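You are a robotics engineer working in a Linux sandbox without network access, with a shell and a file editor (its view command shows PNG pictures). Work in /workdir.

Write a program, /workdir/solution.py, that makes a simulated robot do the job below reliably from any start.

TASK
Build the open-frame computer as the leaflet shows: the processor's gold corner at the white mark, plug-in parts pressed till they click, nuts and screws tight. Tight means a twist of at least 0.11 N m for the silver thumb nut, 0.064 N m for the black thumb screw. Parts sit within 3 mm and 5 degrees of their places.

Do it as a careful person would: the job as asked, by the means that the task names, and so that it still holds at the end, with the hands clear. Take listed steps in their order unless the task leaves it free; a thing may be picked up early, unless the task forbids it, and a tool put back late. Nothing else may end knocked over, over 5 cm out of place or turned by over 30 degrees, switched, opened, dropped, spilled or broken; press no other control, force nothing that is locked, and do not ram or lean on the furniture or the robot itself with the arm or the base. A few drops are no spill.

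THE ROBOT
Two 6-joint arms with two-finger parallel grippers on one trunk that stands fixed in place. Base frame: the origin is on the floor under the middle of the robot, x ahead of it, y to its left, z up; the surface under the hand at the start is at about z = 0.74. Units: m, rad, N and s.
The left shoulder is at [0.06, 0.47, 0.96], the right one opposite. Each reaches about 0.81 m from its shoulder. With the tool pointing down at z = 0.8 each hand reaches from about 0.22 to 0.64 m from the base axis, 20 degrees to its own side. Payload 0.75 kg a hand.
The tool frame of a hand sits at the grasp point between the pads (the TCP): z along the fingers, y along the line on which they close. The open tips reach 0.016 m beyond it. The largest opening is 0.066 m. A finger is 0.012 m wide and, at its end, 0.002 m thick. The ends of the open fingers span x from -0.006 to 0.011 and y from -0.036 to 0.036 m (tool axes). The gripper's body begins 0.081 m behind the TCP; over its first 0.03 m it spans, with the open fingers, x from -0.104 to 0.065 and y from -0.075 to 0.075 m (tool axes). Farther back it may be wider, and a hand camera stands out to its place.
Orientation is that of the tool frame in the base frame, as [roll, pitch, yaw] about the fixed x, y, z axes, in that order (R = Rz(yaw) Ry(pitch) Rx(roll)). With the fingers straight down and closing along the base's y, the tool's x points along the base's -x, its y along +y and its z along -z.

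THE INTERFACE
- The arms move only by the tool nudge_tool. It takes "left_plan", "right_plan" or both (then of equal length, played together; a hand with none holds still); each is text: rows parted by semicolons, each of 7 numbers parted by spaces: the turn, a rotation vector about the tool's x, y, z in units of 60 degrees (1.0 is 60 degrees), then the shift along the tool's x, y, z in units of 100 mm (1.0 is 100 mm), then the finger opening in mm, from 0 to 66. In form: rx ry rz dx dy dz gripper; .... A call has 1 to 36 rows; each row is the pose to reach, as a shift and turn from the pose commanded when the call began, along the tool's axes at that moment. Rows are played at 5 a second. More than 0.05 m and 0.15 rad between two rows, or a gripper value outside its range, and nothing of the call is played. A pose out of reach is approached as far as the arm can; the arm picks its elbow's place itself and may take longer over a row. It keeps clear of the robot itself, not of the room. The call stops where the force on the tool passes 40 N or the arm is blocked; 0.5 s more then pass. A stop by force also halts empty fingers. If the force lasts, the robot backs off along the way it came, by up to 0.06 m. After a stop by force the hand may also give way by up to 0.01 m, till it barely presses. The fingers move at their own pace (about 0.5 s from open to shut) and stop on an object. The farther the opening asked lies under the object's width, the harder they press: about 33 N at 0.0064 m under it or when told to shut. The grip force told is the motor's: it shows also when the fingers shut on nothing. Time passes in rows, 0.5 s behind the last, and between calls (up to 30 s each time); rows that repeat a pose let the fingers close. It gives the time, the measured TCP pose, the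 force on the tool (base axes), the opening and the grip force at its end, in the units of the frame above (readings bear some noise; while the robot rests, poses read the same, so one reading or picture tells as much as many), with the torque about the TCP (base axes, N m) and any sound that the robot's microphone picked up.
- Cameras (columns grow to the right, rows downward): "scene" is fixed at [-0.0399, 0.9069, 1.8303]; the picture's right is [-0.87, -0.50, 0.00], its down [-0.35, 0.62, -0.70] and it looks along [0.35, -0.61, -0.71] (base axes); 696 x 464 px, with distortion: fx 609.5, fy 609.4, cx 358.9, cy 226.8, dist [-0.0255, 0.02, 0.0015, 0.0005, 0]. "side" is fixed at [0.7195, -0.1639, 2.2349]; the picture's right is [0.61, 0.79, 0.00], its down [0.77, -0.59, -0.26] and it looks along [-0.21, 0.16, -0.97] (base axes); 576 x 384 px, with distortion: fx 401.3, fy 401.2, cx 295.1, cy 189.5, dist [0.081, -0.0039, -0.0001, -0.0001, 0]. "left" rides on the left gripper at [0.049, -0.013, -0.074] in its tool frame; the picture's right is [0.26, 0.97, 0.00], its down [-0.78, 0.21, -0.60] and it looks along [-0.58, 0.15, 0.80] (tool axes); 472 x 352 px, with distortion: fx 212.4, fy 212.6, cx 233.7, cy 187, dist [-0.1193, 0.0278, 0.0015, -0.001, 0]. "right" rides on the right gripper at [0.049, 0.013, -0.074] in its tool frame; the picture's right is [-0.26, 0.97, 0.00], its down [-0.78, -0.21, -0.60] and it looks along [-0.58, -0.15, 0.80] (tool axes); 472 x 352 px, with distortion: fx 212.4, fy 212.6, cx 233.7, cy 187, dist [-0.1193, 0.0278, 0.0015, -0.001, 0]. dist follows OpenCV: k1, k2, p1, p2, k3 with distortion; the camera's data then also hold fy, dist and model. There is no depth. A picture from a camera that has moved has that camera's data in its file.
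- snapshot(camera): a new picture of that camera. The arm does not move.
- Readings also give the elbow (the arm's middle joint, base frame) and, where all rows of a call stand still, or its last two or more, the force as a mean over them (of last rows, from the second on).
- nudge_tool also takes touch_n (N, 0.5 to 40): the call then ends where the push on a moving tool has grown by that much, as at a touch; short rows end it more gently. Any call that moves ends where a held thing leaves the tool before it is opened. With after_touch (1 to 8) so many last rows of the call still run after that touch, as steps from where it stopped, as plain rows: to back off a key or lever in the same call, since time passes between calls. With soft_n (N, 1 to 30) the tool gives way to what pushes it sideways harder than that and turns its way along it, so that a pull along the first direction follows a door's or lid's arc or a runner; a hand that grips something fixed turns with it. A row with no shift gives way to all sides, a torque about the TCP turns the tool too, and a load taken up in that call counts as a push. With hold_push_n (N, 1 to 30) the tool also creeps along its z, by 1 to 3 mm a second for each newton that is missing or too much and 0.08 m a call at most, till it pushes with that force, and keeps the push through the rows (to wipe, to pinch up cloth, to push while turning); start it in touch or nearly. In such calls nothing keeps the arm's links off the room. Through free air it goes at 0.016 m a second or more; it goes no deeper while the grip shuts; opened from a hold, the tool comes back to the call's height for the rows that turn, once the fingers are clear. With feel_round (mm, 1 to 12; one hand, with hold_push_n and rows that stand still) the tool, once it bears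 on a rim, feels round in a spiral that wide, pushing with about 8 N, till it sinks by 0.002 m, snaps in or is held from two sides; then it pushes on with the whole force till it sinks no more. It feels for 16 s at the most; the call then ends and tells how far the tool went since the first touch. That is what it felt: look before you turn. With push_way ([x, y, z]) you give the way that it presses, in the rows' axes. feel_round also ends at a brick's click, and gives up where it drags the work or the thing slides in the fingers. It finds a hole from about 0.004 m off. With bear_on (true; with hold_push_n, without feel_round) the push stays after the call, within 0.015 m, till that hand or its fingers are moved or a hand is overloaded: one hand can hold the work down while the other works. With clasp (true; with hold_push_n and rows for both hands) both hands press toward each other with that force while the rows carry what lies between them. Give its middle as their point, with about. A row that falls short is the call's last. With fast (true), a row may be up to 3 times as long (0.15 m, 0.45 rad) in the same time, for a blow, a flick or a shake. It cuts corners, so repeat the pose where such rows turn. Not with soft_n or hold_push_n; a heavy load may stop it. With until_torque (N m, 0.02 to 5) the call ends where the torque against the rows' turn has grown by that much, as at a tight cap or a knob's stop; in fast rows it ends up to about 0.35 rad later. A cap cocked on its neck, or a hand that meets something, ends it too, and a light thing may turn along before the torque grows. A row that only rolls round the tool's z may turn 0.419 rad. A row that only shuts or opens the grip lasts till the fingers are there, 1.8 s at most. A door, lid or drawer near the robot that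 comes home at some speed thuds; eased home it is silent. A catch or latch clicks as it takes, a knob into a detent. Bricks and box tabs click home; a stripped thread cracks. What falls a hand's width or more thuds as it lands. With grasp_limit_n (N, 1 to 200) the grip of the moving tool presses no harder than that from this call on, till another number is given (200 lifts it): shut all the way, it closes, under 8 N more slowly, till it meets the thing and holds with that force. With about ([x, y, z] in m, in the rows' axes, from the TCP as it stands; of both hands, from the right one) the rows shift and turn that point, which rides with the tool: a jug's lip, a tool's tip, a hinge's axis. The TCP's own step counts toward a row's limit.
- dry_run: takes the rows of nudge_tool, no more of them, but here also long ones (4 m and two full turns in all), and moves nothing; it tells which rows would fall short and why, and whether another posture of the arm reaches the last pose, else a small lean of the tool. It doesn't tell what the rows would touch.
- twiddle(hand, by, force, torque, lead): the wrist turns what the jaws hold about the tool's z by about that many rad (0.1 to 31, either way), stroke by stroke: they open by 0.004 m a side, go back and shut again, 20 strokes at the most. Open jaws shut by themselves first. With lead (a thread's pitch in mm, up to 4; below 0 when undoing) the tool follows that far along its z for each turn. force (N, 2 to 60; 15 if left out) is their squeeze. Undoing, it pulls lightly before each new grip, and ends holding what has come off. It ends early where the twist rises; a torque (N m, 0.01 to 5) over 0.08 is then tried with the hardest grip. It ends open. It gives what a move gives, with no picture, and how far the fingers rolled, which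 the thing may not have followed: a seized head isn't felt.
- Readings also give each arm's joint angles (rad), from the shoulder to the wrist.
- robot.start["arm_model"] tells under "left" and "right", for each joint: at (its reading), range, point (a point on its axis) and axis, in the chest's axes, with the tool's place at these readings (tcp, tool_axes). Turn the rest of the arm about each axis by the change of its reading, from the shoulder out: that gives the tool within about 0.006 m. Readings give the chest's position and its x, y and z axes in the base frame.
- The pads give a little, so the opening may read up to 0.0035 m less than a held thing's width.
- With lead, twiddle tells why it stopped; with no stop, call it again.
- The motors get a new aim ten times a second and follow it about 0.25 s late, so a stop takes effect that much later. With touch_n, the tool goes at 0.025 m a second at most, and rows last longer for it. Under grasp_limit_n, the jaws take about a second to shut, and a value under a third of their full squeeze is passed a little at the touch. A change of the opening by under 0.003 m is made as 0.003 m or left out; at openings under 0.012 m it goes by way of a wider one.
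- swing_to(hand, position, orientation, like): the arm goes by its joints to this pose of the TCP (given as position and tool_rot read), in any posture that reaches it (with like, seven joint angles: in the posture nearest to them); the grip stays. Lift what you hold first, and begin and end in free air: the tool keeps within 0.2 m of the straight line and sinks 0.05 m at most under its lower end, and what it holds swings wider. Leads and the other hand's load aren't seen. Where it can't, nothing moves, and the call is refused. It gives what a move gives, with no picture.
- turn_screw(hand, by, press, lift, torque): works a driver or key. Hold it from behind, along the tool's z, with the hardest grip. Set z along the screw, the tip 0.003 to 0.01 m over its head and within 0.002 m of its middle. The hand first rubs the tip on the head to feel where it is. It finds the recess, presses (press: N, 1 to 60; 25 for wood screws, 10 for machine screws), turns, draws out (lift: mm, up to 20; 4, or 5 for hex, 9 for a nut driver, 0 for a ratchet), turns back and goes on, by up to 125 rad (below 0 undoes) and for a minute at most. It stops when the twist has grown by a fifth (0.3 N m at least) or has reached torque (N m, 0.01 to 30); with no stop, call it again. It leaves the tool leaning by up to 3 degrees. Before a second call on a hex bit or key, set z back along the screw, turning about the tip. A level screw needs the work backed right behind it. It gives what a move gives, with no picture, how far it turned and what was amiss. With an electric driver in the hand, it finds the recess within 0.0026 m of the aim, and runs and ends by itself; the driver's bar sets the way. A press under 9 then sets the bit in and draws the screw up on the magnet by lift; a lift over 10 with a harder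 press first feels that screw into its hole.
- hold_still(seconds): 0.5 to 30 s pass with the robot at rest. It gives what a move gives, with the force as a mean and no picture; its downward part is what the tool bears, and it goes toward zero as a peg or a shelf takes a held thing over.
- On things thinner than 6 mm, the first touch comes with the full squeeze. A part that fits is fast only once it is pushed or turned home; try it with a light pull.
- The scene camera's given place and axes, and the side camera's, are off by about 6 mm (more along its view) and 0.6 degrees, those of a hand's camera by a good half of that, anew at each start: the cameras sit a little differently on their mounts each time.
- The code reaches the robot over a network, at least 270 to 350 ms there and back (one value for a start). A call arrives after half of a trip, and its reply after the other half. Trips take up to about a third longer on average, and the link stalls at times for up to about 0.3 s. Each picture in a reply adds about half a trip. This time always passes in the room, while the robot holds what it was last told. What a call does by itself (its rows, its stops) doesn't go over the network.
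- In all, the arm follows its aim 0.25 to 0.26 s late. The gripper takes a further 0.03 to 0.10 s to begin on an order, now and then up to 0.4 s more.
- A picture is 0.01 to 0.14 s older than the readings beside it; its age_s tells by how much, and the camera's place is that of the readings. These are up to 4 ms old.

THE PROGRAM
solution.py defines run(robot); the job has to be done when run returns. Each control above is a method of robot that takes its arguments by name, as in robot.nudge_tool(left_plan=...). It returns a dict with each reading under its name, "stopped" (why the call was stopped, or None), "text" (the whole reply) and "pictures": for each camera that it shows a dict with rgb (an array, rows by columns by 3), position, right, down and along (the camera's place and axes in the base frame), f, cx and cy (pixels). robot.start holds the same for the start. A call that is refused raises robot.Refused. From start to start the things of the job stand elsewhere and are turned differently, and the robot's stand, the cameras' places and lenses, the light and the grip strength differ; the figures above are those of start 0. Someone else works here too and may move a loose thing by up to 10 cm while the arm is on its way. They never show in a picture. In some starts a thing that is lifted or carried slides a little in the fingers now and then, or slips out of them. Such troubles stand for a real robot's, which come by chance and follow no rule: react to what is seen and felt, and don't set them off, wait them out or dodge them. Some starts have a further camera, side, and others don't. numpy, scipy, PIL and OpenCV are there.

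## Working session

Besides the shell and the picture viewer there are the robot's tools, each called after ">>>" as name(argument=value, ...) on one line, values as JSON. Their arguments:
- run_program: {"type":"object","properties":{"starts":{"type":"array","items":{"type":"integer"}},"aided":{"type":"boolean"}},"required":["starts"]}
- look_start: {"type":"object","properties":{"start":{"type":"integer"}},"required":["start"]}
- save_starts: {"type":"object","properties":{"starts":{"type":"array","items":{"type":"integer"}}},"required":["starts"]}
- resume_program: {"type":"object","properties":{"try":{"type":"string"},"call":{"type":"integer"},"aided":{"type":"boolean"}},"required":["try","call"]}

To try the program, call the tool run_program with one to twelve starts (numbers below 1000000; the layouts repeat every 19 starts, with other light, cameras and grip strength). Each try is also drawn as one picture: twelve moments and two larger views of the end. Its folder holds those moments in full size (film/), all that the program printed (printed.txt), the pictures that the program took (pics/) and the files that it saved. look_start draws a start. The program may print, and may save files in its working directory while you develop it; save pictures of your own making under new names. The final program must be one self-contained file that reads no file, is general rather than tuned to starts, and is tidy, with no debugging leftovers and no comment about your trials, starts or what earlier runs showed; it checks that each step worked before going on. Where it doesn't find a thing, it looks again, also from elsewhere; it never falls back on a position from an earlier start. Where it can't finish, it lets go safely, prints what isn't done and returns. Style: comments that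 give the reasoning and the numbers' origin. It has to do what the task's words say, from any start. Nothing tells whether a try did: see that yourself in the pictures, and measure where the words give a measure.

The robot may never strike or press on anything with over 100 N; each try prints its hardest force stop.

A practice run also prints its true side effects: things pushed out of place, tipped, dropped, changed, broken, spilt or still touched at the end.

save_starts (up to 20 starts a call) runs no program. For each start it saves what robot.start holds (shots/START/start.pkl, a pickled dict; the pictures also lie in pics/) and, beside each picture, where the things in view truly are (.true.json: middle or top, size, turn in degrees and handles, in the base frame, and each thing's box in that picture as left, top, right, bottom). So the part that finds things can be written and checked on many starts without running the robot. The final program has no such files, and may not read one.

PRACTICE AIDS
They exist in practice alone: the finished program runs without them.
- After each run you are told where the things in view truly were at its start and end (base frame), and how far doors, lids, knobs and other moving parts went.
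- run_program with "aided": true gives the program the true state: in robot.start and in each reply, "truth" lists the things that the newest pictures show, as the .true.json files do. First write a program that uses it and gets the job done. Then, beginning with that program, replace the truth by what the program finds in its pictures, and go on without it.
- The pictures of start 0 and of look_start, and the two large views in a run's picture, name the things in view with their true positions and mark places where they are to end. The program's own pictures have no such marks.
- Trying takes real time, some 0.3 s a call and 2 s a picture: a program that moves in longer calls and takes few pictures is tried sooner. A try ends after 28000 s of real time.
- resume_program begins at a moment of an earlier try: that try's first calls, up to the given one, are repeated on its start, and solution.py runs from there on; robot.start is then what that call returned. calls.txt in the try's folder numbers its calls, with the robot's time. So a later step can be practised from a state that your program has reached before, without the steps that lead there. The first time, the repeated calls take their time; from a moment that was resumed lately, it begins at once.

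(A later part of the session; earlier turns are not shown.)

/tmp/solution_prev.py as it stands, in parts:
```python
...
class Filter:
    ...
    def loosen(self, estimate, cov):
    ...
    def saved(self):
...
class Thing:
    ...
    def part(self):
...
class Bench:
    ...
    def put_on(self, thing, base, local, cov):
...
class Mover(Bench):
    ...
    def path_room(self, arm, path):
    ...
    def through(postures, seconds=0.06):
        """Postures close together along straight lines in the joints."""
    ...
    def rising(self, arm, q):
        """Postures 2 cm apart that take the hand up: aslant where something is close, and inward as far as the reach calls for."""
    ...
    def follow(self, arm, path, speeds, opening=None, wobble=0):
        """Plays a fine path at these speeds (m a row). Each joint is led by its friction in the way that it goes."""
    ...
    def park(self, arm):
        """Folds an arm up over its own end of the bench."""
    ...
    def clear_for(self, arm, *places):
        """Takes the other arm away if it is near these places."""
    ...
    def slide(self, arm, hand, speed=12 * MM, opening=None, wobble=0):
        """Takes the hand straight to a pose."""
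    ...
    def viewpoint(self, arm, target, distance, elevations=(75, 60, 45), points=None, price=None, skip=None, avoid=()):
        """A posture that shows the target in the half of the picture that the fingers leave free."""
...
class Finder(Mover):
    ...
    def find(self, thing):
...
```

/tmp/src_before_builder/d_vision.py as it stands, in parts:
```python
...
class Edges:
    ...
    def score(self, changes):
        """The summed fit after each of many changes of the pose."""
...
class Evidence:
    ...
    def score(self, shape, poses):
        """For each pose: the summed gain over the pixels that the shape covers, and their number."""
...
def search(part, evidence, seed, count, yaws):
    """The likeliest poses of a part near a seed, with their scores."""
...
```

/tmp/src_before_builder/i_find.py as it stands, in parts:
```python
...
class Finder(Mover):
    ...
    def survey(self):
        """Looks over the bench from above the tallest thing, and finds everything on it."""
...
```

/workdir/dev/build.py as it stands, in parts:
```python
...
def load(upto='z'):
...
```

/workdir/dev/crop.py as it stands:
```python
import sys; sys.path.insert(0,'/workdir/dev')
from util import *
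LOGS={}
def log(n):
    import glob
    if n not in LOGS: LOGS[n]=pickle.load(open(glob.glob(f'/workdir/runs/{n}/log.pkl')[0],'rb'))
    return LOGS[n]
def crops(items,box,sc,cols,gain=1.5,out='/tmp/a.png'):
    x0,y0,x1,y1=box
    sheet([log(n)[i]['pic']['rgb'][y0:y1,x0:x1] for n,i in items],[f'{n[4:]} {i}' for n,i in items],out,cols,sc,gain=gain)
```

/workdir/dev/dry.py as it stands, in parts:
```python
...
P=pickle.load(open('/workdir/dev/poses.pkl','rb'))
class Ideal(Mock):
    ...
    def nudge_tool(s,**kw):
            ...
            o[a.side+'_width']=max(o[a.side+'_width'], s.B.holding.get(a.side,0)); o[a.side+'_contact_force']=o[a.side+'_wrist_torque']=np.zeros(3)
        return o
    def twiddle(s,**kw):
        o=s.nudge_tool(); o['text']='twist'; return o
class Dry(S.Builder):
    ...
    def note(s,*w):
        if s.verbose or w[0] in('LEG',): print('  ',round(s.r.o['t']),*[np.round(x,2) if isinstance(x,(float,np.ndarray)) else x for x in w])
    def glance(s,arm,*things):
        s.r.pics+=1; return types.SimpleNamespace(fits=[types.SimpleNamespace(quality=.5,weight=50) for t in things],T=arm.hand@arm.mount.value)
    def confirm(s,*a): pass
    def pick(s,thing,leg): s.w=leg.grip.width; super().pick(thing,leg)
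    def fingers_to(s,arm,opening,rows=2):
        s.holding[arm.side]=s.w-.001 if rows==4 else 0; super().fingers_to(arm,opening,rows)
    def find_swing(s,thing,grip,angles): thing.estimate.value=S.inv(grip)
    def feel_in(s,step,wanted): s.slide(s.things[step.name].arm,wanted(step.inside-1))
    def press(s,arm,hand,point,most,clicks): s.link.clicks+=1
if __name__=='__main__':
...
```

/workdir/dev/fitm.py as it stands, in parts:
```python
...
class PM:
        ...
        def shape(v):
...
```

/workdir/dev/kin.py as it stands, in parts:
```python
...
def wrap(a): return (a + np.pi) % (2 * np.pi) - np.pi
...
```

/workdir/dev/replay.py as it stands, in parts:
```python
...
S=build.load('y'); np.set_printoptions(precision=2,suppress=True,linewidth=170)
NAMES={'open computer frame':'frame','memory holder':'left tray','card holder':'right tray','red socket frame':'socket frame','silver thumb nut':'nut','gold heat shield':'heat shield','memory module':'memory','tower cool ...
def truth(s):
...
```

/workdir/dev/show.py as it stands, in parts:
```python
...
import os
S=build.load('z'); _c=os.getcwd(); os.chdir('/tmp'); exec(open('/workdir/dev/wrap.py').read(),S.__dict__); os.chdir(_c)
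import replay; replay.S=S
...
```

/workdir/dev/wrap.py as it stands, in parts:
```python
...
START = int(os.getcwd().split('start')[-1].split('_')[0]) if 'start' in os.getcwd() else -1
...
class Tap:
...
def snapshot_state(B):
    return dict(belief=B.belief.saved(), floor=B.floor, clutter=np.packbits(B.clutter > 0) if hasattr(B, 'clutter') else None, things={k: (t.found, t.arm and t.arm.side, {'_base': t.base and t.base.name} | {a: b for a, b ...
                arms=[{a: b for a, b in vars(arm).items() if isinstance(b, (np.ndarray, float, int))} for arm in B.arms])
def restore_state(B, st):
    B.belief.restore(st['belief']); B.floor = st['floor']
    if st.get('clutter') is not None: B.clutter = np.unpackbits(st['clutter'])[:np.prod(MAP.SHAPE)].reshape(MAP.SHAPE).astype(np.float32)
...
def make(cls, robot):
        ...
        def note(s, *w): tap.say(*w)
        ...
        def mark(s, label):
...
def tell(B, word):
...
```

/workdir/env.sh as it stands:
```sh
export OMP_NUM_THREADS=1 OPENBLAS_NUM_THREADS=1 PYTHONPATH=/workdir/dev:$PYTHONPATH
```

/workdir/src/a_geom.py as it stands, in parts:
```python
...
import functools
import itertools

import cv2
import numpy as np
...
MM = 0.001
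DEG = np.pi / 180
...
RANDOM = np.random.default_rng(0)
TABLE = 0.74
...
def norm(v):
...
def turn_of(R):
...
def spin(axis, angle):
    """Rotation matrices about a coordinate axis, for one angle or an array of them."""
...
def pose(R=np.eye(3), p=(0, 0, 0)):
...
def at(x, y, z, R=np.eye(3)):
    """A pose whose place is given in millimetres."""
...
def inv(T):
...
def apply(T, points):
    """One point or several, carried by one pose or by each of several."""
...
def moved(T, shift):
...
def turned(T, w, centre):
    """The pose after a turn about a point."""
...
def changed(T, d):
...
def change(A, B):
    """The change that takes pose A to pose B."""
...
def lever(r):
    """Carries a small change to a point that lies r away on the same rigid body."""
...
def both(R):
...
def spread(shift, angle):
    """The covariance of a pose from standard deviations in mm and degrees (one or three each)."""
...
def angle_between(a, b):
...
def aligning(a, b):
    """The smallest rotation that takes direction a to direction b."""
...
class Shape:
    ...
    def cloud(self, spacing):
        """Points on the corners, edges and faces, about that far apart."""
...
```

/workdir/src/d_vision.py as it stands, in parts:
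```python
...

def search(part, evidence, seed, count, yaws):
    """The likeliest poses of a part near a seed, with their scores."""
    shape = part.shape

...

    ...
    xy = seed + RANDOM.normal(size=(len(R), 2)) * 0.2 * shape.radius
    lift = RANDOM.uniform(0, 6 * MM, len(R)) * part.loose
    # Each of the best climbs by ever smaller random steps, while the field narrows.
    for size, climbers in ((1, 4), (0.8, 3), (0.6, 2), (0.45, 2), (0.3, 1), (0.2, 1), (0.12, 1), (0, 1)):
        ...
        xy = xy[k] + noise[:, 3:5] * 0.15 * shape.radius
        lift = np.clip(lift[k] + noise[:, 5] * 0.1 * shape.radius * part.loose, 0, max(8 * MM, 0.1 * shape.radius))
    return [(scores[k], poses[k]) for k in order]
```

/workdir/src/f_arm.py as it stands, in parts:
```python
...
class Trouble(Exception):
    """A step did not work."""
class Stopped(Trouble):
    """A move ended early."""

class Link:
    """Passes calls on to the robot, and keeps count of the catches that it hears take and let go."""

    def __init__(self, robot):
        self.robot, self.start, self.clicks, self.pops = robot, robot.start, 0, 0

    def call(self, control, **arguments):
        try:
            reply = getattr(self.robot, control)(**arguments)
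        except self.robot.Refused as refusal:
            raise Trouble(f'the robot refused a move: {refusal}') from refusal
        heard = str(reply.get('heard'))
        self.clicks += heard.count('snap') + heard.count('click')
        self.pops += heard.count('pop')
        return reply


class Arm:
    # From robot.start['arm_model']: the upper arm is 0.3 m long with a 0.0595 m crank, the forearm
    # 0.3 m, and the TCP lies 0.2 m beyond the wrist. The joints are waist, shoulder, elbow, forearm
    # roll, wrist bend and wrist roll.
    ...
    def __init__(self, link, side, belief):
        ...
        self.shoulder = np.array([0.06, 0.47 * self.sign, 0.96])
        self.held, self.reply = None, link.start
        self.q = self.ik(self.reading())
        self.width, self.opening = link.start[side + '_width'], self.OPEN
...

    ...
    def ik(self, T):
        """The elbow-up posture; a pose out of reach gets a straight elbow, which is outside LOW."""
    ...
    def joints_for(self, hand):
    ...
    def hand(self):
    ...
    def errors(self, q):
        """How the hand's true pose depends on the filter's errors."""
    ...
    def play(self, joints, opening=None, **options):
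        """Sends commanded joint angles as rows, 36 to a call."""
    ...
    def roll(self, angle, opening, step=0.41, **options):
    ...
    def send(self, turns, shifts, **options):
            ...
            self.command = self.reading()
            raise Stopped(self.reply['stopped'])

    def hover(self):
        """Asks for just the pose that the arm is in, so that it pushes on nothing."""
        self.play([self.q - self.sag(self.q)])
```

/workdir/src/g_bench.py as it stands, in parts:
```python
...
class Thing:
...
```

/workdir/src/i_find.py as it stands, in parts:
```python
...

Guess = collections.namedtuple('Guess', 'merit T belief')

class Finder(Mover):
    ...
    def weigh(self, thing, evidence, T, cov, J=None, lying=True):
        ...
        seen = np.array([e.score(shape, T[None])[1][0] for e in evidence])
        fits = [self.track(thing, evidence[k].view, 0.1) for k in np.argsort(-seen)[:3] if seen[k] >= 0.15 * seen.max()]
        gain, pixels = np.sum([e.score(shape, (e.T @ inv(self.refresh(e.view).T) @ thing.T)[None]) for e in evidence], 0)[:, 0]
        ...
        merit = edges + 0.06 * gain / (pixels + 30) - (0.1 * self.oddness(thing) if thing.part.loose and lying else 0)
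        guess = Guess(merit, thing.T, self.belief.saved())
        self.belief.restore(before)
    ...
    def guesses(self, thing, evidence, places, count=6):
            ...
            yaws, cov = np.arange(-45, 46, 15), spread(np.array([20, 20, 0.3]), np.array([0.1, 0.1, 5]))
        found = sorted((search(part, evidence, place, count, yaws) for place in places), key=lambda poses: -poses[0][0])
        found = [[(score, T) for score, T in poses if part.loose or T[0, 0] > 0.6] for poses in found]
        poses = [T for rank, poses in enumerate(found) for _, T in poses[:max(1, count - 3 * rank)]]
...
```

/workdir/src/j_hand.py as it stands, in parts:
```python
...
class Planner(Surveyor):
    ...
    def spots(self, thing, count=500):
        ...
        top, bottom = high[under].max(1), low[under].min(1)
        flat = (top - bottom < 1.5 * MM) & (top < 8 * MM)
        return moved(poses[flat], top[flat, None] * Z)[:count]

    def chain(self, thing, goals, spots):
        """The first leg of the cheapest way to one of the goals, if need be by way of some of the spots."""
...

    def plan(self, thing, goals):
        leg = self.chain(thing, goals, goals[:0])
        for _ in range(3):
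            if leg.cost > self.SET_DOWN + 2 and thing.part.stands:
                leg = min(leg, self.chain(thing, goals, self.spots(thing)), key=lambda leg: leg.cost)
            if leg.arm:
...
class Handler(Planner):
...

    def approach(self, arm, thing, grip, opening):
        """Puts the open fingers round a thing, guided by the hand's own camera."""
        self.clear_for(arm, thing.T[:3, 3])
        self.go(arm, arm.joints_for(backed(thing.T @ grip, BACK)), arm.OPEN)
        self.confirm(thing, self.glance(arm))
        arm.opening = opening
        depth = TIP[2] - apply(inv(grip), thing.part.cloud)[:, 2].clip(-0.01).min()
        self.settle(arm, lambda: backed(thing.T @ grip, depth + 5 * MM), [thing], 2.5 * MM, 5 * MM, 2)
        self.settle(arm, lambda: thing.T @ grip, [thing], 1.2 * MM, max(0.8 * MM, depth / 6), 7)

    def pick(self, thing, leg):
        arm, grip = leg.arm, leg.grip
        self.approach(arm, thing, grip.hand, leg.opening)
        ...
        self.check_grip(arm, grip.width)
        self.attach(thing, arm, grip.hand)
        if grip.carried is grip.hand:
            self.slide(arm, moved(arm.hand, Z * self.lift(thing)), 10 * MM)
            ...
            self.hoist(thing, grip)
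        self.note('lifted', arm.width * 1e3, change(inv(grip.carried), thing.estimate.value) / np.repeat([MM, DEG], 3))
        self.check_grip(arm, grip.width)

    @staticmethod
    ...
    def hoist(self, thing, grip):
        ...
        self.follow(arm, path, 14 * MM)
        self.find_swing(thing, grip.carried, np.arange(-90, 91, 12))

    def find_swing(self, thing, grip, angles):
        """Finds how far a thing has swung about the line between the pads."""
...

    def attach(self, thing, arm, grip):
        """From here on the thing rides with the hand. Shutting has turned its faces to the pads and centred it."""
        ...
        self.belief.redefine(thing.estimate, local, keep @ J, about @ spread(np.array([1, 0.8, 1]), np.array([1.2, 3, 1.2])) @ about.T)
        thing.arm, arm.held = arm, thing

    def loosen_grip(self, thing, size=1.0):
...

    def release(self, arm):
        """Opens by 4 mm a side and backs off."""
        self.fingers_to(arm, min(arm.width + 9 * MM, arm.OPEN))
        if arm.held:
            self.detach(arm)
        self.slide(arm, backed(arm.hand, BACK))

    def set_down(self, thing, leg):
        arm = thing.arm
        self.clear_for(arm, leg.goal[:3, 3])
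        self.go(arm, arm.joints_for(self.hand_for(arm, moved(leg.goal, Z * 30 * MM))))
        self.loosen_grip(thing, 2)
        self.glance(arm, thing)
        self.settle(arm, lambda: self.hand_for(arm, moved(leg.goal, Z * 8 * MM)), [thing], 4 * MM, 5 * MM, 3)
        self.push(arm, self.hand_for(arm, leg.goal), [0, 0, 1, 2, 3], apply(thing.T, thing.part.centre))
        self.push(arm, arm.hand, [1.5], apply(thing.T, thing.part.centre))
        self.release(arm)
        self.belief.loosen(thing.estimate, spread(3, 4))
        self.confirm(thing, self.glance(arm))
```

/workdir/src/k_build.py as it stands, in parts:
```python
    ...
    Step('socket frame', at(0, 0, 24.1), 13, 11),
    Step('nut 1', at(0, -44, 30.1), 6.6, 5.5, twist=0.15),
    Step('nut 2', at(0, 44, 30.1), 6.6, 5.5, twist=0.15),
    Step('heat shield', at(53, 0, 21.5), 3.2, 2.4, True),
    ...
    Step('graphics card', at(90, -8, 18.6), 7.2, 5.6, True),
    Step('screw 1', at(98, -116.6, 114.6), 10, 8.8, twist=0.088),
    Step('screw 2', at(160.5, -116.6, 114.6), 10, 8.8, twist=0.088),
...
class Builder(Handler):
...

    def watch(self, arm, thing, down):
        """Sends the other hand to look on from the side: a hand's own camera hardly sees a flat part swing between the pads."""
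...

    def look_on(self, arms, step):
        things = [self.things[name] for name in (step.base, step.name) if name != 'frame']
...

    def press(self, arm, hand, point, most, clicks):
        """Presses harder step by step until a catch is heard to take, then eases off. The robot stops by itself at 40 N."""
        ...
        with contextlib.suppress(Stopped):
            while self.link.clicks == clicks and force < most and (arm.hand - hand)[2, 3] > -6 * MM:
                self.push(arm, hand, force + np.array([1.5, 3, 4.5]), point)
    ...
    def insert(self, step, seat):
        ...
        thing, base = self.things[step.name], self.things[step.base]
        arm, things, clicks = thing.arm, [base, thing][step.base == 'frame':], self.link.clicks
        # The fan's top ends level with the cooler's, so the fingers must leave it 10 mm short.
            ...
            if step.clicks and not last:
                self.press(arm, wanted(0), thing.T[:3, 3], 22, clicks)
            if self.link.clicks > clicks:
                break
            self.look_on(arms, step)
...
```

```bash
cd /workdir; . ./env.sh; python3 - <<'E'
def edit(p):
    global s,path
    if 'path' in globals(): open(path,'w').write(s)
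    if p: path='src/'+p; s=open(path).read()
def rep(a,b):
    global s
    assert s.count(a)==1,(s.count(a),a)
    s=s.replace(a,b)
def cut(a,b,new):
    global s
    i=s.index(a); j=s.index(b,i) if b else len(s); s=s[:i]+new+s[j:]
edit('f_arm.py')
cut('class Link:','class Arm:','''class Link:
    """Passes calls on to the robot. It keeps track of the catches heard to take (1) or let go (-1), and of parts that slip out."""

    def __init__(self, robot):
        self.robot, self.start, self.catches, self.slips = robot, robot.start, [], 0

    def call(self, control, **arguments):
        try:
            reply = getattr(self.robot, control)(**arguments)
        except self.robot.Refused as refusal:
            raise Trouble(f'the robot refused a move: {refusal}') from refusal
        self.catches += [-1 if sound == 'pop' else 1 for sound in re.findall('snap|click|pop', str(reply.get('heard')))]
        self.slips += 'left the tool' in str(reply.get('stopped'))
        return reply

    def clicked(self, since):
        return self.catches[since:][-1:] == [1]


''')
rep("        self.held, self.reply = None, link.start\n","        self.held, self.grasp, self.slips, self.reply = None, 0, 0, link.start\n")
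rep('''            raise Stopped(self.reply['stopped'])
''','''            raise Stopped(self.reply['stopped'])
        if self.held and self.opening <= self.grasp and not self.holds():
            raise Trouble(f'the {self.held.kind} has slipped out')

    def holds(self):
        """Whether the fingers are still on what they took. For something as thin as a tab, the opening does not tell."""
        return self.width > self.grasp - 3.5 * MM if self.grasp > 4 * MM else self.slips == self.link.slips
''')
edit('a_geom.py')
print(s[:700])
rep("import itertools\n","import itertools\nimport re\n")
edit('d_vision.py')
rep('''def search(part, evidence, seed, count, yaws):
    """The likeliest poses of a part near a seed, with their scores."""''','''def search(part, evidence, seed, count, yaws, level=0):
    """The likeliest poses of a part near a seed, with their scores. It may also lie on something that is level high."""''')
rep("    lift = RANDOM.uniform(0, 6 * MM, len(R)) * part.loose\n","    lift = (RANDOM.uniform(0, 6 * MM, len(R)) + level * (RANDOM.random(len(R)) < 0.6)) * part.loose\n")
rep("0, max(8 * MM, 0.1 * shape.radius))","0, level + max(8 * MM, 0.1 * shape.radius))")
edit('i_find.py')
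rep("'merit T belief')","'merit T belief colour')")
rep("if seen[k] >= 0.15 * seen.max()]","if seen[k] >= min(0.15 * seen.max(), 600)]")
rep("guess = Guess(merit, thing.T, self.belief.saved())","guess = Guess(merit, thing.T, self.belief.saved(), gain / (pixels + 30))")
rep('''        found = sorted((search(part, evidence, place, count, yaws) for place in places), key=lambda poses: -poses[0][0])
''','''        # A part that has dropped may lie on the board, whose slots and sockets are up to 26 mm high.
        levels = np.clip(cv2.medianBlur(self.heights(), 5)[MAP.cells(places)] - 6 * MM, 0, 20 * MM) * part.loose
        found = sorted((search(part, evidence, place, count, yaws, level) for place, level in zip(places, levels)),
                       key=lambda poses: -poses[0][0])
''')
edit('j_hand.py')
rep('''    def plan(self, thing, goals):
''','''    def plan(self, thing, goals):
        if thing.part.round and not thing.arm:  # Its grips are given for a pose in which its own y is level.
            x, y, z = thing.T[:3, 2]
            thing.estimate.value = pose(spin(2, np.arctan2(y, x)) @ spin(1, np.arccos(np.clip(z, -1, 1))), thing.T[:3, 3])
''')
rep('''        flat = (top - bottom < 1.5 * MM) & (top < 8 * MM)
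''','''        flat = (top - bottom < 1.5 * MM) & (top < 8 * MM)
        if self.things['leaflet'].found:  # A sheet of paper falls over at a touch.
            flat &= apply(inv(self.things['leaflet'].T), poses[:, :3, 3])[:, 0] < -0.1
''')
rep('''    def approach(self, arm, thing, grip, opening):
        """Puts the open fingers round a thing, guided by the hand's own camera."""
        self.clear_for(arm, thing.T[:3, 3])
        self.go(arm, arm.joints_for(backed(thing.T @ grip, BACK)), arm.OPEN)
        self.confirm(thing, self.glance(arm))
        arm.opening = opening
        depth = TIP[2] - apply(inv(grip), thing.part.cloud)[:, 2].clip(-0.01).min()
        self.settle(arm, lambda: backed(thing.T @ grip, depth + 5 * MM), [thing], 2.5 * MM, 5 * MM, 2)
        self.settle(arm, lambda: thing.T @ grip, [thing], 1.2 * MM, max(0.8 * MM, depth / 6), 7)
''','''    def approach(self, arm, thing, grip, opening):
        """Puts the open fingers round a thing, guided by the hand's own camera."""
        self.clear_for(arm, thing.T[:3, 3])
        self.go(arm, arm.joints_for(backed(thing.T @ grip, BACK)), arm.OPEN)
        view, loose = self.glance(arm), [thing] * (not thing.base)
        if loose:
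            self.confirm(thing, view)
        arm.opening = opening
        depth = TIP[2] - apply(inv(grip), thing.part.cloud)[:, 2].clip(-0.01).min()
        self.settle(arm, lambda: backed(thing.T @ grip, depth + 5 * MM), loose, 2.5 * MM, 5 * MM, 2)
        self.settle(arm, lambda: thing.T @ grip, loose, 1.2 * MM, max(0.8 * MM, depth / 6), 7)
''')
rep('''        self.attach(thing, arm, grip.hand)
        if grip.carried''','''        arm.grasp, arm.slips = arm.width, self.link.slips
        self.attach(thing, arm, grip.hand)
        if grip.carried''')
rep('''/ np.repeat([MM, DEG], 3))
        self.check_grip(arm, grip.width)
''','''/ np.repeat([MM, DEG], 3))
''')
rep("self.find_swing(thing, grip.carried, np.arange(-90, 91, 12))","self.find_swing(thing, grip.carried, np.arange(-90, 91, 12), [arm])")
cut("    def find_swing(","    def attach(",'''    def find_swing(self, thing, grip, angles, arms):
        """Finds how far a thing has swung about the line between the pads, as seen by the cameras of these arms."""
        arm = thing.arm
        views = [self.glance(each) for each in arms]
        self.detach(arm)
        thing.found = False
        evidence = self.evidence(views)
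        poses = np.array([turned(arm.hand @ inv(grip), arm.hand[:3, 1] * angle * DEG, apply(arm.hand, TIP * 0.7)) for angle in angles])
        scores = sum(e.score(thing.part.shape, poses)[0] * norm(e.T[:3, 3] - thing.centre) ** 2 for e in evidence)
        guesses = []
        for T in poses[np.argsort(-scores)[:6]]:
            about = lever(T[:3, 3] - arm.tip) @ both(arm.hand[:3, :3])
            guesses.append(self.weigh(thing, evidence, T, about @ spread(np.array([3, 1, 3]), np.array([2, 8, 2])) @ about.T,
                                      lever(T[:3, 3] - arm.hand[:3, 3]) @ arm.errors(arm.q), lying=False))
        self.note('swing', *[f'{g.merit:.2f}@{change(arm.hand @ inv(grip), g.T)[3:] @ arm.hand[:3, 1] / DEG:.0f}' for g in guesses])
        self.adopt(thing, max(guesses, key=lambda guess: guess.merit), -np.inf)
        self.attach(thing, arm, grip)

    def watch(self, arm, thing, down):
        """Sends the other hand to look on from the side: a hand's own camera hardly sees a flat part swing between the pads."""
        other, points = self.other(arm), apply(thing.T, thing.part.cloud[::5])
        points = points[points[:, 2] < np.median(points[:, 2])]

        def price(cameras):
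            return 2 * (1 - np.abs(cameras[:, :3, 2] @ arm.hand[:3, 1]))

        for distance in np.array([0, 0.05, 0.12, 0.22, 0.35]) + 0.15 + thing.part.shape.radius:
            with contextlib.suppress(Trouble):
                elevations = (40, 30, 50) if distance < 0.33 else (30, 20, 40)
                self.go(other, self.viewpoint(other, points.mean(0) - Z * down / 2, distance, elevations, points, price, thing,
                                              [(BODY, moved(arm.hand, -Z * down))]), other.OPEN)
                return [other, arm]
        return [arm]

''')
rep("        thing.arm, arm.held = arm, thing\n","        thing.base, thing.arm, arm.held = None, arm, thing\n")
cut("    def release(",None,'''    def release(self, arm):
        """Opens by 4 mm a side, if the fingers are on something, and backs off."""
        if arm.held or arm.opening < arm.width - MM:
            self.fingers_to(arm, min(arm.width + 9 * MM, arm.OPEN))
        if arm.held:
            self.detach(arm)
        self.slide(arm, backed(arm.hand, BACK))

    def set_down(self, thing, leg):
        """Stands the held part on a spot. One that is held off its centre of mass swings, so the other hand looks on."""
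        arm, up = thing.arm, leg.goal[2, :3]
        self.clear_for(arm, leg.goal[:3, 3])
        self.go(arm, arm.joints_for(self.hand_for(arm, moved(leg.goal, Z * 30 * MM))))
        heavy = thing.part.mass > 0.05
        arms = self.watch(arm, thing, 30 * MM) if heavy else [arm]

        def look():
            if heavy:
                self.find_swing(thing, inv(thing.estimate.value), np.arange(-36, 37, 6), arms)
            else:
                self.loosen_grip(thing, 2)
                self.glance(arm, thing)
            self.note('tilt', angle_between(thing.T[:3, :3] @ up, Z) / DEG, (thing.T - leg.goal)[:3, 3] * 1e3)
            return angle_between(thing.T[:3, :3] @ up, Z)

        look()
        for _ in range(3):
            self.settle(arm, lambda: self.hand_for(arm, moved(leg.goal, Z * 9 * MM)), [], 4 * MM, 5 * MM, 3)
            if look() < 4 * DEG or not heavy:
                break
        self.push(arm, self.hand_for(arm, leg.goal), [0, 0, 1, 2, 3], thing.centre)
        for _ in range(3):
            if not heavy or look() < 3.5 * DEG:
                break
            # Standing on one edge, it is turned upright about its foot.
            foot = np.r_[(thing.centre - thing.T[:3, :3] @ up * (thing.centre[2] - TABLE))[:2], TABLE]
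            upright = turned(arm.hand, turn_of(aligning(thing.T[:3, :3] @ up, Z)), foot)
            self.push(arm, changed(arm.hand, np.linspace(0, 1, 6)[:, None] * change(arm.hand, upright)), [3] * 6, thing.centre)
        self.push(arm, arm.hand, [1.5], thing.centre)
        self.release(arm)
        self.belief.loosen(thing.estimate, spread(3, 4))
        if thing.part.round:
            self.inspect(thing, thing.centre)
        else:
            with contextlib.suppress(Trouble):
                self.confirm(thing, self.glance(arm))
''')
edit('k_build.py')
rep("at(0, -44, 30.1), 6.6, 5.5, twist=0.15","at(0, -44, 30.1), 6.6, 5.5, twist=0.115")
rep("at(0, 44, 30.1), 6.6, 5.5, twist=0.15","at(0, 44, 30.1), 6.6, 5.5, twist=0.115")
s=s.replace("twist=0.088","twist=0.07")
cut("    def watch(","    def look_on(",'''    def sits(self, step):
        """Whether a part is in its place, or as far in as it gets before it is pressed or turned."""
        shift, angle = self.offset(step)
        height = step.inside + 1 if step.clicks or step.twist else min(step.inside + 0.5, 2.5)
        return norm(shift[:2]) < 3 and shift[2] < height and angle < (15 if step.twist else 6)

    def build_in(self, step, seated):
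        """From here on a part moves with its base. A nut or screw stands on its thread, which is 4.4 mm long."""
        thing, base = self.things[step.name], self.things[step.base]
        local = inv(base.T) @ thing.T
        seat = min(self.seats(step), key=lambda seat: norm(change(seat, local)[3:]))
        if seated:
            self.put_on(thing, base, seat, spread(0.7, 1))
        else:
            self.put_on(thing, base, moved(seat, Z * 4.4 * MM) if step.twist else local, spread(1, 1.5))

''')
rep("def press(self, arm, hand, point, most, clicks):","def press(self, arm, hand, point, most, since):")
rep("while self.link.clicks == clicks and force","while not self.link.clicked(since) and force")
rep("arm, things, clicks = thing.arm, [base, thing][step.base == 'frame':], self.link.clicks","arm, things, since = thing.arm, [base, thing][step.base == 'frame':], len(self.link.catches)")
rep('''thing.T[:3, 3], 22, clicks)
            if self.link.clicks > clicks:
                break''','''thing.T[:3, 3], 22, since)
            if self.link.clicked(since):
                break''')
cut("        self.release(arm)\n        if self.link.clicks > clicks:",None,'''        self.release(arm)
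        self.belief.loosen(self.things['frame'].estimate, pushed(0.5))
        if not self.link.clicked(since):
            thing.estimate.value = moved(thing.T, -Z * (last - 4) * MM * (step.name == 'fan'))
            self.belief.loosen(thing.estimate, spread(np.array([0.7, 0.7, 0.5 + last / 2]), 1))
            self.look_on(arms, step)
            self.report('let go', step)
            if not self.sits(step):
                raise Trouble(f'the {thing.kind} does not sit in its place')
        self.build_in(step, self.link.clicked(since) or not (step.clicks or step.twist))

    def press_top(self, step):
        """Presses a part home with the shut fingertips."""
        thing = self.things[step.name]
        top = np.r_[thing.part.centre[:2], thing.part.shape.high[:, 2].max()]
        # The fan is the same after a quarter turn, so its top is found in its seat.
        point = apply(thing.T, top) if step.name != 'fan' else thing.centre + Z * 46 * MM
        hands, lean = leaning_hands(point, (0, 10, 20, 30))
        # The tips are longest along the tool's x, so that goes across a narrow top.
        long_side = (self.things[step.base].T @ step.seat)[:3, np.argmax(np.ptp(thing.part.shape.outline, axis=0)[:2])]
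        arm, k = self.best_hand(hands, (lean / 20) ** 2 + 2 * np.abs(hands[:, :3, 0] @ long_side), 4 * MM, [thing])
        local = inv(thing.T) @ hands[k]
        self.clear_for(arm, thing.T[:3, 3])
        self.go(arm, arm.joints_for(moved(thing.T @ local, Z * 35 * MM)), 35 * MM)
        self.look_on([arm], step)
        self.report('to press', step)
        if not self.sits(step):
            self.put(thing, thing.T, spread(2, 2), thing.J)
            raise Trouble(f'the {thing.kind} does not sit in its place')
        arm.opening = 3 * MM
        self.settle(arm, lambda: moved(thing.T @ local, Z * 9 * MM), [], 1.2 * MM, 4 * MM)
        since = len(self.link.catches)
        self.push(arm, thing.T @ local, [0, 0, 1, 2, 3], arm.tip)
        self.press(arm, moved(thing.T @ local, -Z * max(self.offset(step)[0][2] - 1, 0) * MM), arm.tip, 30, since)
        self.slide(arm, moved(arm.hand, Z * 35 * MM))
        self.belief.loosen(self.things['frame'].estimate, pushed(0.5))
        self.belief.loosen(thing.estimate, spread(np.array([0.5, 0.5, 2]), 1))

    def latch(self, step, since):
        """Presses a part till it clicks. If twice is not enough, it is taken out and put in anew."""
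        thing = self.things[step.name]
        for attempt in range(6):
            if self.link.clicked(since):
                return self.build_in(step, True)
            if attempt == 2:
                self.put(thing, thing.T, spread(1, 1), thing.J)
                self.bring(step)
            elif attempt < 5:
                self.press_top(step)
        raise Trouble(f'the {thing.kind} does not click')

    def tighten(self, step):
        """Turns a nut or screw down by strokes of nearly a full turn of the wrist; its thread takes some six turns.

        The pads roll off a head that stands still for 0.6 rad. So a long stroke ends at the first sign
        of a twist, and the full twist is then given by slow, short strokes, each from a fresh grip.
        """
        thing = self.things[step.name]
        width, tips = thing.part.grips[0].width, Z * (thing.part.shape.high[:, 2].max() - 8 * MM)
        wide, shut = width + 12 * MM, 0 if thing.kind == 'nut' else width - 8 * MM
        hands, lean = leaning_hands(apply(thing.T, tips), (0, 3, 6, 9, 12, 15, 18))
        arm, k = self.best_hand(hands, lean / 2, wide - 2 * MM, [thing])
        self.park(self.other(arm))
        self.approach(arm, thing, inv(thing.T) @ hands[k], wide)
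        self.note('twist', arm.side, arm.hand[:3, 2], (arm.tip - apply(thing.T, tips)) * 1e3, arm.q)

        def stroke(start, angle, pace, twist, press=False):
            """Whether the twist was reached."""
            arm.hover()
            arm.roll(start - arm.q[5], wide)
            self.note('off', (apply(thing.T, tips) - arm.tip) * 1e3)
            if norm(apply(thing.T, tips) - arm.tip) > 3 * MM:
                self.settle(arm, lambda: moved(arm.hand, apply(thing.T, tips) - arm.tip), [], 1.2 * MM, 1.5 * MM)
            self.fingers_to(arm, shut, 1)
            if not -2.6 * MM < arm.width - width < 3 * MM:
                self.put(thing, thing.T, spread(2, 5), thing.J)
                raise Trouble(f'the {thing.kind} is not on its thread')
            if press:
                self.push(arm, arm.hand, [2, 4], arm.tip)
            with contextlib.suppress(Stopped):
                arm.roll(angle, shut, pace, until_torque=twist)
            self.note('rolled', arm.q[5] - start, arm.width * 1e3, arm.reply[arm.side + '_grasp_force'], arm.reply[arm.side + '_wrist_torque'], arm.reply[arm.side + '_contact_force'])
            sunk = min((arm.q[5] - start) / (2 * np.pi) * 0.7 * MM, (thing.estimate.value - step.seat)[2, 3])
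            thing.estimate.value = moved(thing.estimate.value, -Z * sunk)
            return 'torque' in str(arm.reply['stopped'])

        low, high = arm.LOW[5] + 0.05, arm.HIGH[5] - 0.05
        for count in range(13):
            stroke(low, high - low, 0.2, 0.04, count in (0, 1, 8, 9))
            start = np.clip(arm.q[5], low, high - 0.9)
            if arm.reply['stopped'] and any(stroke(start, 0.5, 0.03, step.twist) for _ in range(3)):
                # A little more, for a margin: the pads slip before they can harm the thread.
                with contextlib.suppress(Stopped):
                    arm.roll(0.15, shut, 0.03)
                self.note('tight', arm.width * 1e3, arm.reply[arm.side + '_wrist_torque'])
                break
        else:
            self.put(thing, thing.T, spread(2, 5), thing.J)
            raise Trouble(f'the {thing.kind} does not get tight')
        arm.hover()
        self.release(arm)
        self.belief.loosen(self.things['frame'].estimate, pushed(1))
        self.build_in(step, True)

    def find_again(self, step):
        """A part that was lost sight of is mostly where it last was, or has dropped into its place."""
        thing = self.things[step.name]
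        if thing.centre[2] > TABLE:
            poses, seat = [thing.T], self.things[step.base].T @ step.seat
            if norm(thing.centre - apply(seat, thing.part.centre)) < 0.06:
                poses += [moved(seat, Z * height * MM) for height in (0, step.inside)]
            if thing.part.round and len(poses) == 1:
                return self.find(thing)
            thing.found, views = True, []
            for _ in range(2):
                views.append(self.look(thing.centre, min(0.115 + 1.5 * thing.part.shape.radius, 0.27), (60, 45, 75), earlier=views, skip=thing))
            thing.found = False
            evidence = self.evidence(views)
            guesses = [self.weigh(thing, evidence, T, spread(2 + 0.03 * thing.part.shape.radius / MM, 4), lying=T is poses[0]) for T in poses]
            self.note('again', *[f'{g.merit:.2f}/{g.colour:.2f}' for g in guesses])
            for guess in sorted(guesses, key=lambda guess: -guess.merit):
                if guess.colour > 0.3 and self.adopt(thing, guess, 0.4):
                    return
        self.find(thing)

    def bring(self, step):
        """Takes a part to its place, by way of other grips if need be."""
        thing, base = self.things[step.name], self.things[step.base]
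        lift = Z * step.inside * MM * bool(step.twist or step.name == 'fan')
        for _ in range(6):
            if not thing.found:
                self.find_again(step)
                if self.sits(step):
                    return self.build_in(step, not (step.clicks or step.twist))
            leg = self.plan(thing, moved(base.T @ self.seats(step), lift))
            self.note('LEG', step.name, leg.arm.side, leg.cost, leg.last, (thing.T @ leg.grip.hand)[:3, 2], (leg.goal @ leg.grip.carried)[:3, 2],
                      leg.goal[:3, 3], leg.goal[2, :3], leg.grip.hand is leg.grip.carried)
            seat = inv(base.T) @ moved(leg.goal, -lift)
            if not thing.arm:
                self.pick(thing, leg)
                if norm(change(inv(leg.grip.carried), thing.estimate.value)[3:]) > 10 * DEG:
                    continue
            if leg.last:
                return self.insert(step, seat)
            self.set_down(thing, leg)
        raise Trouble(f'the {thing.kind} could not be turned the right way up')

    def recover(self, thing):
        """After a mishap: takes the hands away from what they touch, and doubts what may have moved."""
        for arm in self.arms:
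            with contextlib.suppress(Trouble):
                arm.hover()
            close = self.path_room(arm, arm.q[None])[0] < 12 * MM
            if arm.held and not arm.holds():
                self.detach(arm)
            with contextlib.suppress(Trouble):
                if close and not arm.held:
                    self.release(arm)
            with contextlib.suppress(Trouble):
                if close or arm.held:
                    self.follow(arm, self.through(self.rising(arm, arm.q)[:3]), 10 * MM)
        if thing.arm:
            self.find_swing(thing, inv(thing.estimate.value), np.arange(-36, 37, 6), [thing.arm])
        frame = self.things['frame']
        if norm((thing.centre - frame.centre)[:2]) < 0.25:
            self.belief.loosen(frame.estimate, pushed(2))
            with contextlib.suppress(Trouble):
                self.look(frame.centre, 0.3, (70, 55))
        thing.found = bool(thing.arm or thing.base)

    def install(self, step):
        thing, since = self.things[step.name], len(self.link.catches)
        thing.found &= not thing.part.round  # So far a nut or screw is only known roughly.
        for _ in range(6):
            try:
                if not thing.base:
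                    self.bring(step)
                if step.twist:
                    self.tighten(step)
                if step.clicks:
                    self.latch(step, since)
                return
            except Trouble as trouble:
                print(f'{step.name}: {trouble}; trying again')
                self.note('TROUBLE', step.name, trouble)
                self.recover(thing)
        raise Trouble(f'the {thing.kind} could not be fitted')

    def check_catches(self):
        """If a catch was heard to let go, all the plug-in parts are pressed again until it has taken."""
        steps = [step for step in STEPS if step.clicks]
        for step in steps[::-1]:
            if sum(self.link.catches) < len(steps):
                with contextlib.suppress(Trouble):
                    self.press_top(step)
        if sum(self.link.catches) < len(steps):
            raise Trouble('a plug-in part has come loose again')

    def let_go(self, arm):
        """Puts what a hand holds back into its holder or on a free spot; failing that, on whatever is under it."""
        thing = arm.held
        try:
            goals = self.spots(thing)[:20] if thing.part.stands else self.in_holder(thing)[0][None]
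            self.set_down(thing, self.plan(thing, goals))
        except Trouble:
            if arm.held:
                with contextlib.suppress(Trouble):
                    arm.play(arm.ik(moved(arm.command, -Z * np.arange(1, 36)[:, None] * 8 * MM)), touch_n=8)
                self.release(arm)

    def finish(self):
        for arm in self.arms:
            with contextlib.suppress(Trouble):
                if arm.held:
                    self.let_go(arm)
            with contextlib.suppress(Trouble):
                self.park(arm)
''')
edit(None)
E
cat > src/z_run.txt <<'E'


def run(robot):
    builder, left = Builder(robot), list(STEPS)
    try:
        builder.survey()
        while left:
            builder.install(left[0])
            left.pop(0)
        builder.check_catches()
        print('The computer is built.')
    except Trouble as trouble:
        print(f'Not finished: {trouble}.' + (' Not fitted: ' + ', '.join(step.name for step in left) + '.') * bool(left))
    finally:
        builder.finish()
E
cat > dev/x7.py <<'E'
class X7(Builder):
    def report(B, word, step):
        super().report(word, step)
        if word in ('let go', 'DONE'): tell(B, step.name.rstrip(' 12').replace('heat ', ''))
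SKIP = json.load(open('/workdir/dev/skip.json'))
def run(robot):
    B = make(X7, robot); t0 = time.time(); failed = []
    try:
        if not B.label: B.survey(); B.mark('surveyed')
    except Exception as e:
        B.note('FAILED survey', traceback.format_exc()[-700:]); return
    B.note('not found', [k for k, t in B.things.items() if not t.found])
    names = [s.name for s in STEPS]
    for step in STEPS[names.index(B.label) + 1 if B.label in names else 0:]:
        if any(w in step.name for w in SKIP.get(str(START), SKIP.get('all', '')).split()): continue
        if step.base in failed: continue
        B.note('STEP', step.name); t1 = B.tap.t
        try: B.install(step)
        except Exception as e:
            B.note('FAILED', step.name, repr(e)[:150] if isinstance(e, Trouble) else traceback.format_exc()[-900:]); failed.append(step.name)
            try:
                if not isinstance(e, Trouble): B.recover(B.things[step.name])
                B.finish()
            except Exception as e: B.note('FAILED finish', traceback.format_exc()[-900:]); break
            if len(failed) > 2: break
        B.mark(step.name); B.note('TOOK', step.name, B.tap.t - t1, 'real', time.time() - t0)
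    B.note('END', failed, B.link.catches); B.finish(); print('failed:', failed)
E
echo '{}' > dev/skip.json
python3 - <<'E'
p='/workdir/dev/dry.py'; s=open(p).read()
s=s.replace("def find_swing(s,thing,grip,angles): thing.estimate.value=S.inv(grip)","def find_swing(s,thing,grip,angles,arms): thing.estimate.value=S.inv(grip)\n    def inspect(s,thing,place): thing.found=True; return True\n    def find_again(s,step): s.things[step.name].found=True\n    def tighten(s,step): s.r.tw=s.things[step.name].part.grips[0].width-.001; s.r.n=0; super().tighten(step); s.r.tw=0")
s=s.replace("s.link.clicks+=1","s.link.catches.append(1)")
s=s.replace("        return o\n    def twiddle","""        if getattr(s,'tw',0):
            for a in s.B.arms:
                if a.side+'_plan' in kw: o[a.side+'_width']=max(s.tw,o[a.side+'_width'])
            if 'until_torque' in kw:
                s.n+=1
                if s.n>6: o['stopped']='torque'
        return o
    def twiddle""")
s=s.replace("w[0] in('LEG',)","w[0] in('LEG','TROUBLE','twist')")
open(p,'w').write(s)
p='/workdir/dev/wrap.py'; s=open(p).read()
s=s.replace("return dict(belief=B.belief.saved(),","return dict(catches=list(B.link.catches), slips=B.link.slips, belief=B.belief.saved(),")
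s=s.replace("B.floor = st['floor']","B.floor = st['floor']; B.link.catches = list(st.get('catches', [])); B.link.slips = st.get('slips', 0)")
open(p,'w').write(s)
E
python3 dev/build.py dev/wrap.py dev/x7.py; time python3 dev/dry.py 5 all 2>&1 | cut -c1-170 | tail -60
```

```text
import collections
import contextlib
import functools
import itertools

import cv2
import numpy as np
from scipy.ndimage import gaussian_filter1d, grey_dilation, map_coordinates
from scipy.spatial import ConvexHull
from scipy.spatial.transform import Rotation

MM = 0.001
DEG = np.pi / 180
X, Y, Z = np.eye(3)
RANDOM = np.random.default_rng(0)
TABLE = 0.74


# ----------------------------------------------------------------------------------------------
# Poses: 4 x 4 matrices in metres. A small change of a pose is six numbers, a shift and a
# rotation vector, both in the parent's axes and about the pose's own origin.
# --------------------------------------------------------------------------
NO ATTR reshape 591
2650 lines
   762 LEG cooler left 11.04 False [ 0.11  0.83 -0.54] [-0.69  0.61 -0.38] [0.44 0.45 0.79] [0. 1. 0.] True
   799 LEG cooler left 2.19 True [ 0.2  -0.18 -0.96] [-0.   -0.97 -0.26] [ 0.35 -0.11  0.77] [0. 0. 1.] True
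  cpu 2.7 cooler
   843 LEG fan left 1.3 True [-0.03 -0.5  -0.87] [-0.   -0.5  -0.87] [ 0.32 -0.11  0.83] [0. 0. 1.] True
fan: the fan does not sit in its place; trying again
   887 TROUBLE fan the fan does not sit in its place
fan: no way to take the fan to its place; trying again
   896 TROUBLE fan no way to take the fan to its place
fan: no way to take the fan to its place; trying again
   899 TROUBLE fan no way to take the fan to its place
fan: no way to take the fan to its place; trying again
   903 TROUBLE fan no way to take the fan to its place
fan: no way to take the fan to its place; trying again
   906 TROUBLE fan no way to take the fan to its place
fan: no way to take the fan to its place; trying again
   910 TROUBLE fan no way to take the fan to its place
  TROUBLE fan the fan could not be fitted
  cpu 7.1 fan
   913 LEG sound card right 0.58 True [-0.01  0.14 -0.99] [ 0.    0.13 -0.99] [ 0.51 -0.15  0.76] [0. 0. 1.] True
  cpu 0.3 sound card
   946 LEG graphics card right 9.76 False [ 0.43 -0.26 -0.86] [-0.05  0.05 -1.  ] [ 0.55 -0.37  0.82] [ 0. -1.  0.] False
   991 LEG graphics card right 1.37 True [ 0.59  0.62 -0.52] [ 0.    0.5  -0.87] [ 0.44 -0.12  0.76] [0. 0. 1.] True
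  cpu 2.6 graphics card
screw 1: no way to take the screw to its place; trying again
   1040 TROUBLE screw 1 no way to take the screw to its place
screw 1: no way to take the screw to its place; trying again
   1046 TROUBLE screw 1 no way to take the screw to its place
screw 1: no way to take the screw to its place; trying again
   1048 TROUBLE screw 1 no way to take the screw to its place
screw 1: no way to take the screw to its place; trying again
   1050 TROUBLE screw 1 no way to take the screw to its place
screw 1: no way to take the screw to its place; trying again
   1052 TROUBLE screw 1 no way to take the screw to its place
screw 1: no way to take the screw to its place; trying again
   1055 TROUBLE screw 1 no way to take the screw to its place
  TROUBLE screw 1 the screw could not be fitted
  cpu 5.7 screw 1
   1057 LEG screw 2 right 2.39 True [ 0.09  0.37 -0.92] [ 0.    0.92 -0.38] [ 0.52 -0.23  0.86] [ 0. -0.  1.] True
screw 2: the screw does not sit in its place; trying again
   1098 TROUBLE screw 2 the screw does not sit in its place
   1108 LEG screw 2 right 0.82 True [ 0.11  0.02 -0.99] [ 0.11  0.07 -0.99] [ 0.52 -0.23  0.86] [ 0. -0.  1.] True
screw 2: the screw does not sit in its place; trying again
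   1140 TROUBLE screw 2 the screw does not sit in its place
   1151 LEG screw 2 right 0.65 True [ 0.07  0.08 -0.99] [ 0.13  0.03 -0.99] [ 0.52 -0.23  0.86] [0. 0. 1.] True
screw 2: the screw does not sit in its place; trying again
   1181 TROUBLE screw 2 the screw does not sit in its place
   1192 LEG screw 2 right 0.65 True [ 0.07  0.08 -0.99] [ 0.13  0.03 -0.99] [ 0.52 -0.23  0.86] [0. 0. 1.] True
screw 2: the screw does not sit in its place; trying again
   1223 TROUBLE screw 2 the screw does not sit in its place
   1234 LEG screw 2 right 0.65 True [ 0.07  0.08 -0.99] [ 0.13  0.03 -0.99] [ 0.52 -0.23  0.86] [0. 0. 1.] True
screw 2: the screw does not sit in its place; trying again
   1265 TROUBLE screw 2 the screw does not sit in its place
   1276 LEG screw 2 right 0.65 True [ 0.07  0.08 -0.99] [ 0.13  0.03 -0.99] [ 0.52 -0.23  0.86] [0. 0. 1.] True
screw 2: the screw does not sit in its place; trying again
   1307 TROUBLE screw 2 the screw does not sit in its place
  TROUBLE screw 2 the screw could not be fitted
  cpu 4.2 screw 2
   1317 LEG disk left 0.9 True [ 0.26 -0.01 -0.97] [ 0.26 -0.   -0.97] [0.47 0.05 0.75] [0. 0. 1.] True
  cpu 0.6 disk
sim 1351 calls 561 pics 416
real	1m20.364s
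user	1m19.067s
sys	0m1.143s
```

```bash
cd /workdir; . ./env.sh; python3 dev/dry.py 5 fan v 2>&1 | grep -v "fits\|looked" | cut -c1-150 | head -24;  python3 - <<'E'
from dry import *
for n in range(19):
    print(n,*[(k,np.round(P[n][k][:3,3]*1e3).astype(int).tolist(),np.round(P[n][k][2,2],1).item()) for k in P[n] if 'screw' in k or 'nut' in k])
E
```

```text
== layout 5
   0 LEG fan left 1.3 True [-0.03 -0.5  -0.87] [-0.   -0.5  -0.87] [ 0.32 -0.11  0.83] [0. 0. 1.] True
   7 settle [ 0.13 -0.03  0.08] [-0.01 -0.02  0.01]
   10 settle [ 0.03 -0.01  0.02] [-0.   -0.01  0.  ]
   12 shut 24.0 25.0
   13 lifted 24.0 [-0.02 -0.   -0.01  0.   -0.    0.  ]
   23 over [-16.     0.14  58.99] 0.03 [0. 0. 0.] 24.0
   26 settle [-0.06 -0.09  0.03] [-0.03  0.    0.  ]
   26 hover [-2.01  0.15 38.97] 0.03 [0. 0. 0.] 24.0
   28 settle [-0.01 -0.02  0.01] [-0.01  0.    0.  ]
   30 seen [ 0.01  0.01 27.98] 0.0 [0. 0. 0.] 24.0
   33 slid [-2.79  6.54 -3.06] 1.67 [0. 0. 0.] 24.0
   33 home? [-2.79  6.54 -3.06] 1.67 [0. 0. 0.] 24.0
   36 let go [-2.79  6.54 -9.06] 1.67
fan: the fan does not sit in its place; trying again
   36 TROUBLE fan the fan does not sit in its place
fan: no way to take the fan to its place; trying again
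   45 TROUBLE fan no way to take the fan to its place
fan: no way to take the fan to its place; trying again
   49 TROUBLE fan no way to take the fan to its place
fan: no way to take the fan to its place; trying again
   52 TROUBLE fan no way to take the fan to its place
fan: no way to take the fan to its place; trying again
   56 TROUBLE fan no way to take the fan to its place
0
1
2
3
4
5
6
7
8
9
10
11
12
13
14
15
16
17
18
```

```bash
cd /workdir; . ./env.sh; sed -n '/^def truth/,/^def [a-z]/p' dev/replay.py; python3 - <<'E'
p='/workdir/dev/dry.py'; s=open(p).read()
s=s.replace("    def confirm(s,*a): pass\n","    def confirm(s,*a): pass\n    def push(s,arm,hand,forces,point,wobble=1.2): super().push(arm,hand,np.zeros(len(forces)),point,wobble)\n")
open(p,'w').write(s)
import json,glob
for n in range(19):
    ts={tuple(t['centre']):t for f in glob.glob(f'/workdir/shots/{n}/pics/*.true.json') for t in json.load(open(f))['things'] if 'thumb' in t['name'] or t['name']=='card holder'}
    h=[t for t in ts.values() if t['name']=='card holder'][0]
    print(n,h['centre'][:2],h['yaw'],*['%s(%d,%d,%d y%d t%d)'%(t['name'].split()[2][0],(t['centre'][0]-h['centre'][0])*1e3,(t['centre'][1]-h['centre'][1])*1e3,t['centre'][2]*1e3-740,t['yaw'],t['tilt']) for t in sorted(ts.values(),key=lambda t:t['name']) if 'thumb' in t['name']])
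E
```

```text
def truth(s):
    th={}
    for f in sorted(glob.glob(f'/workdir/shots/{s%19}/pics/*.true.json')):
        for t in json.load(open(f))['things']: th[(t['name'],tuple(t['centre']))]=t
    out={}
    for (n,c),t in sorted(th.items()):
        k=NAMES.get(n,n); sh=S.PARTS[k].shape; R=S.rz(t['yaw']+90)@S.ry(-t['tilt'])
        if k in('nut','screw','memory'): k+=' 2' if k+' 1' in out else ' 1'
        out[k]=S.pose(R,np.array(c)-R@sh.centre)
        if 'tray' in k or k=='frame': out[k][2,3]=.74
    return out
class Fake:
    def __init__(s,n): s.start=pickle.load(open(f'/workdir/shots/{n}/start.pkl','rb'))
def reply(l):
0 [0.412, -0.3] -90.0 s(-148,-57,13 y54 t90) s(-99,-106,13 y115 t90) n(-123,122,9 y-22 t48) n(-108,71,13 y112 t0)Traceback (most recent call last):
  File "<stdin>", line 7, in <module>
IndexError: list index out of range
```

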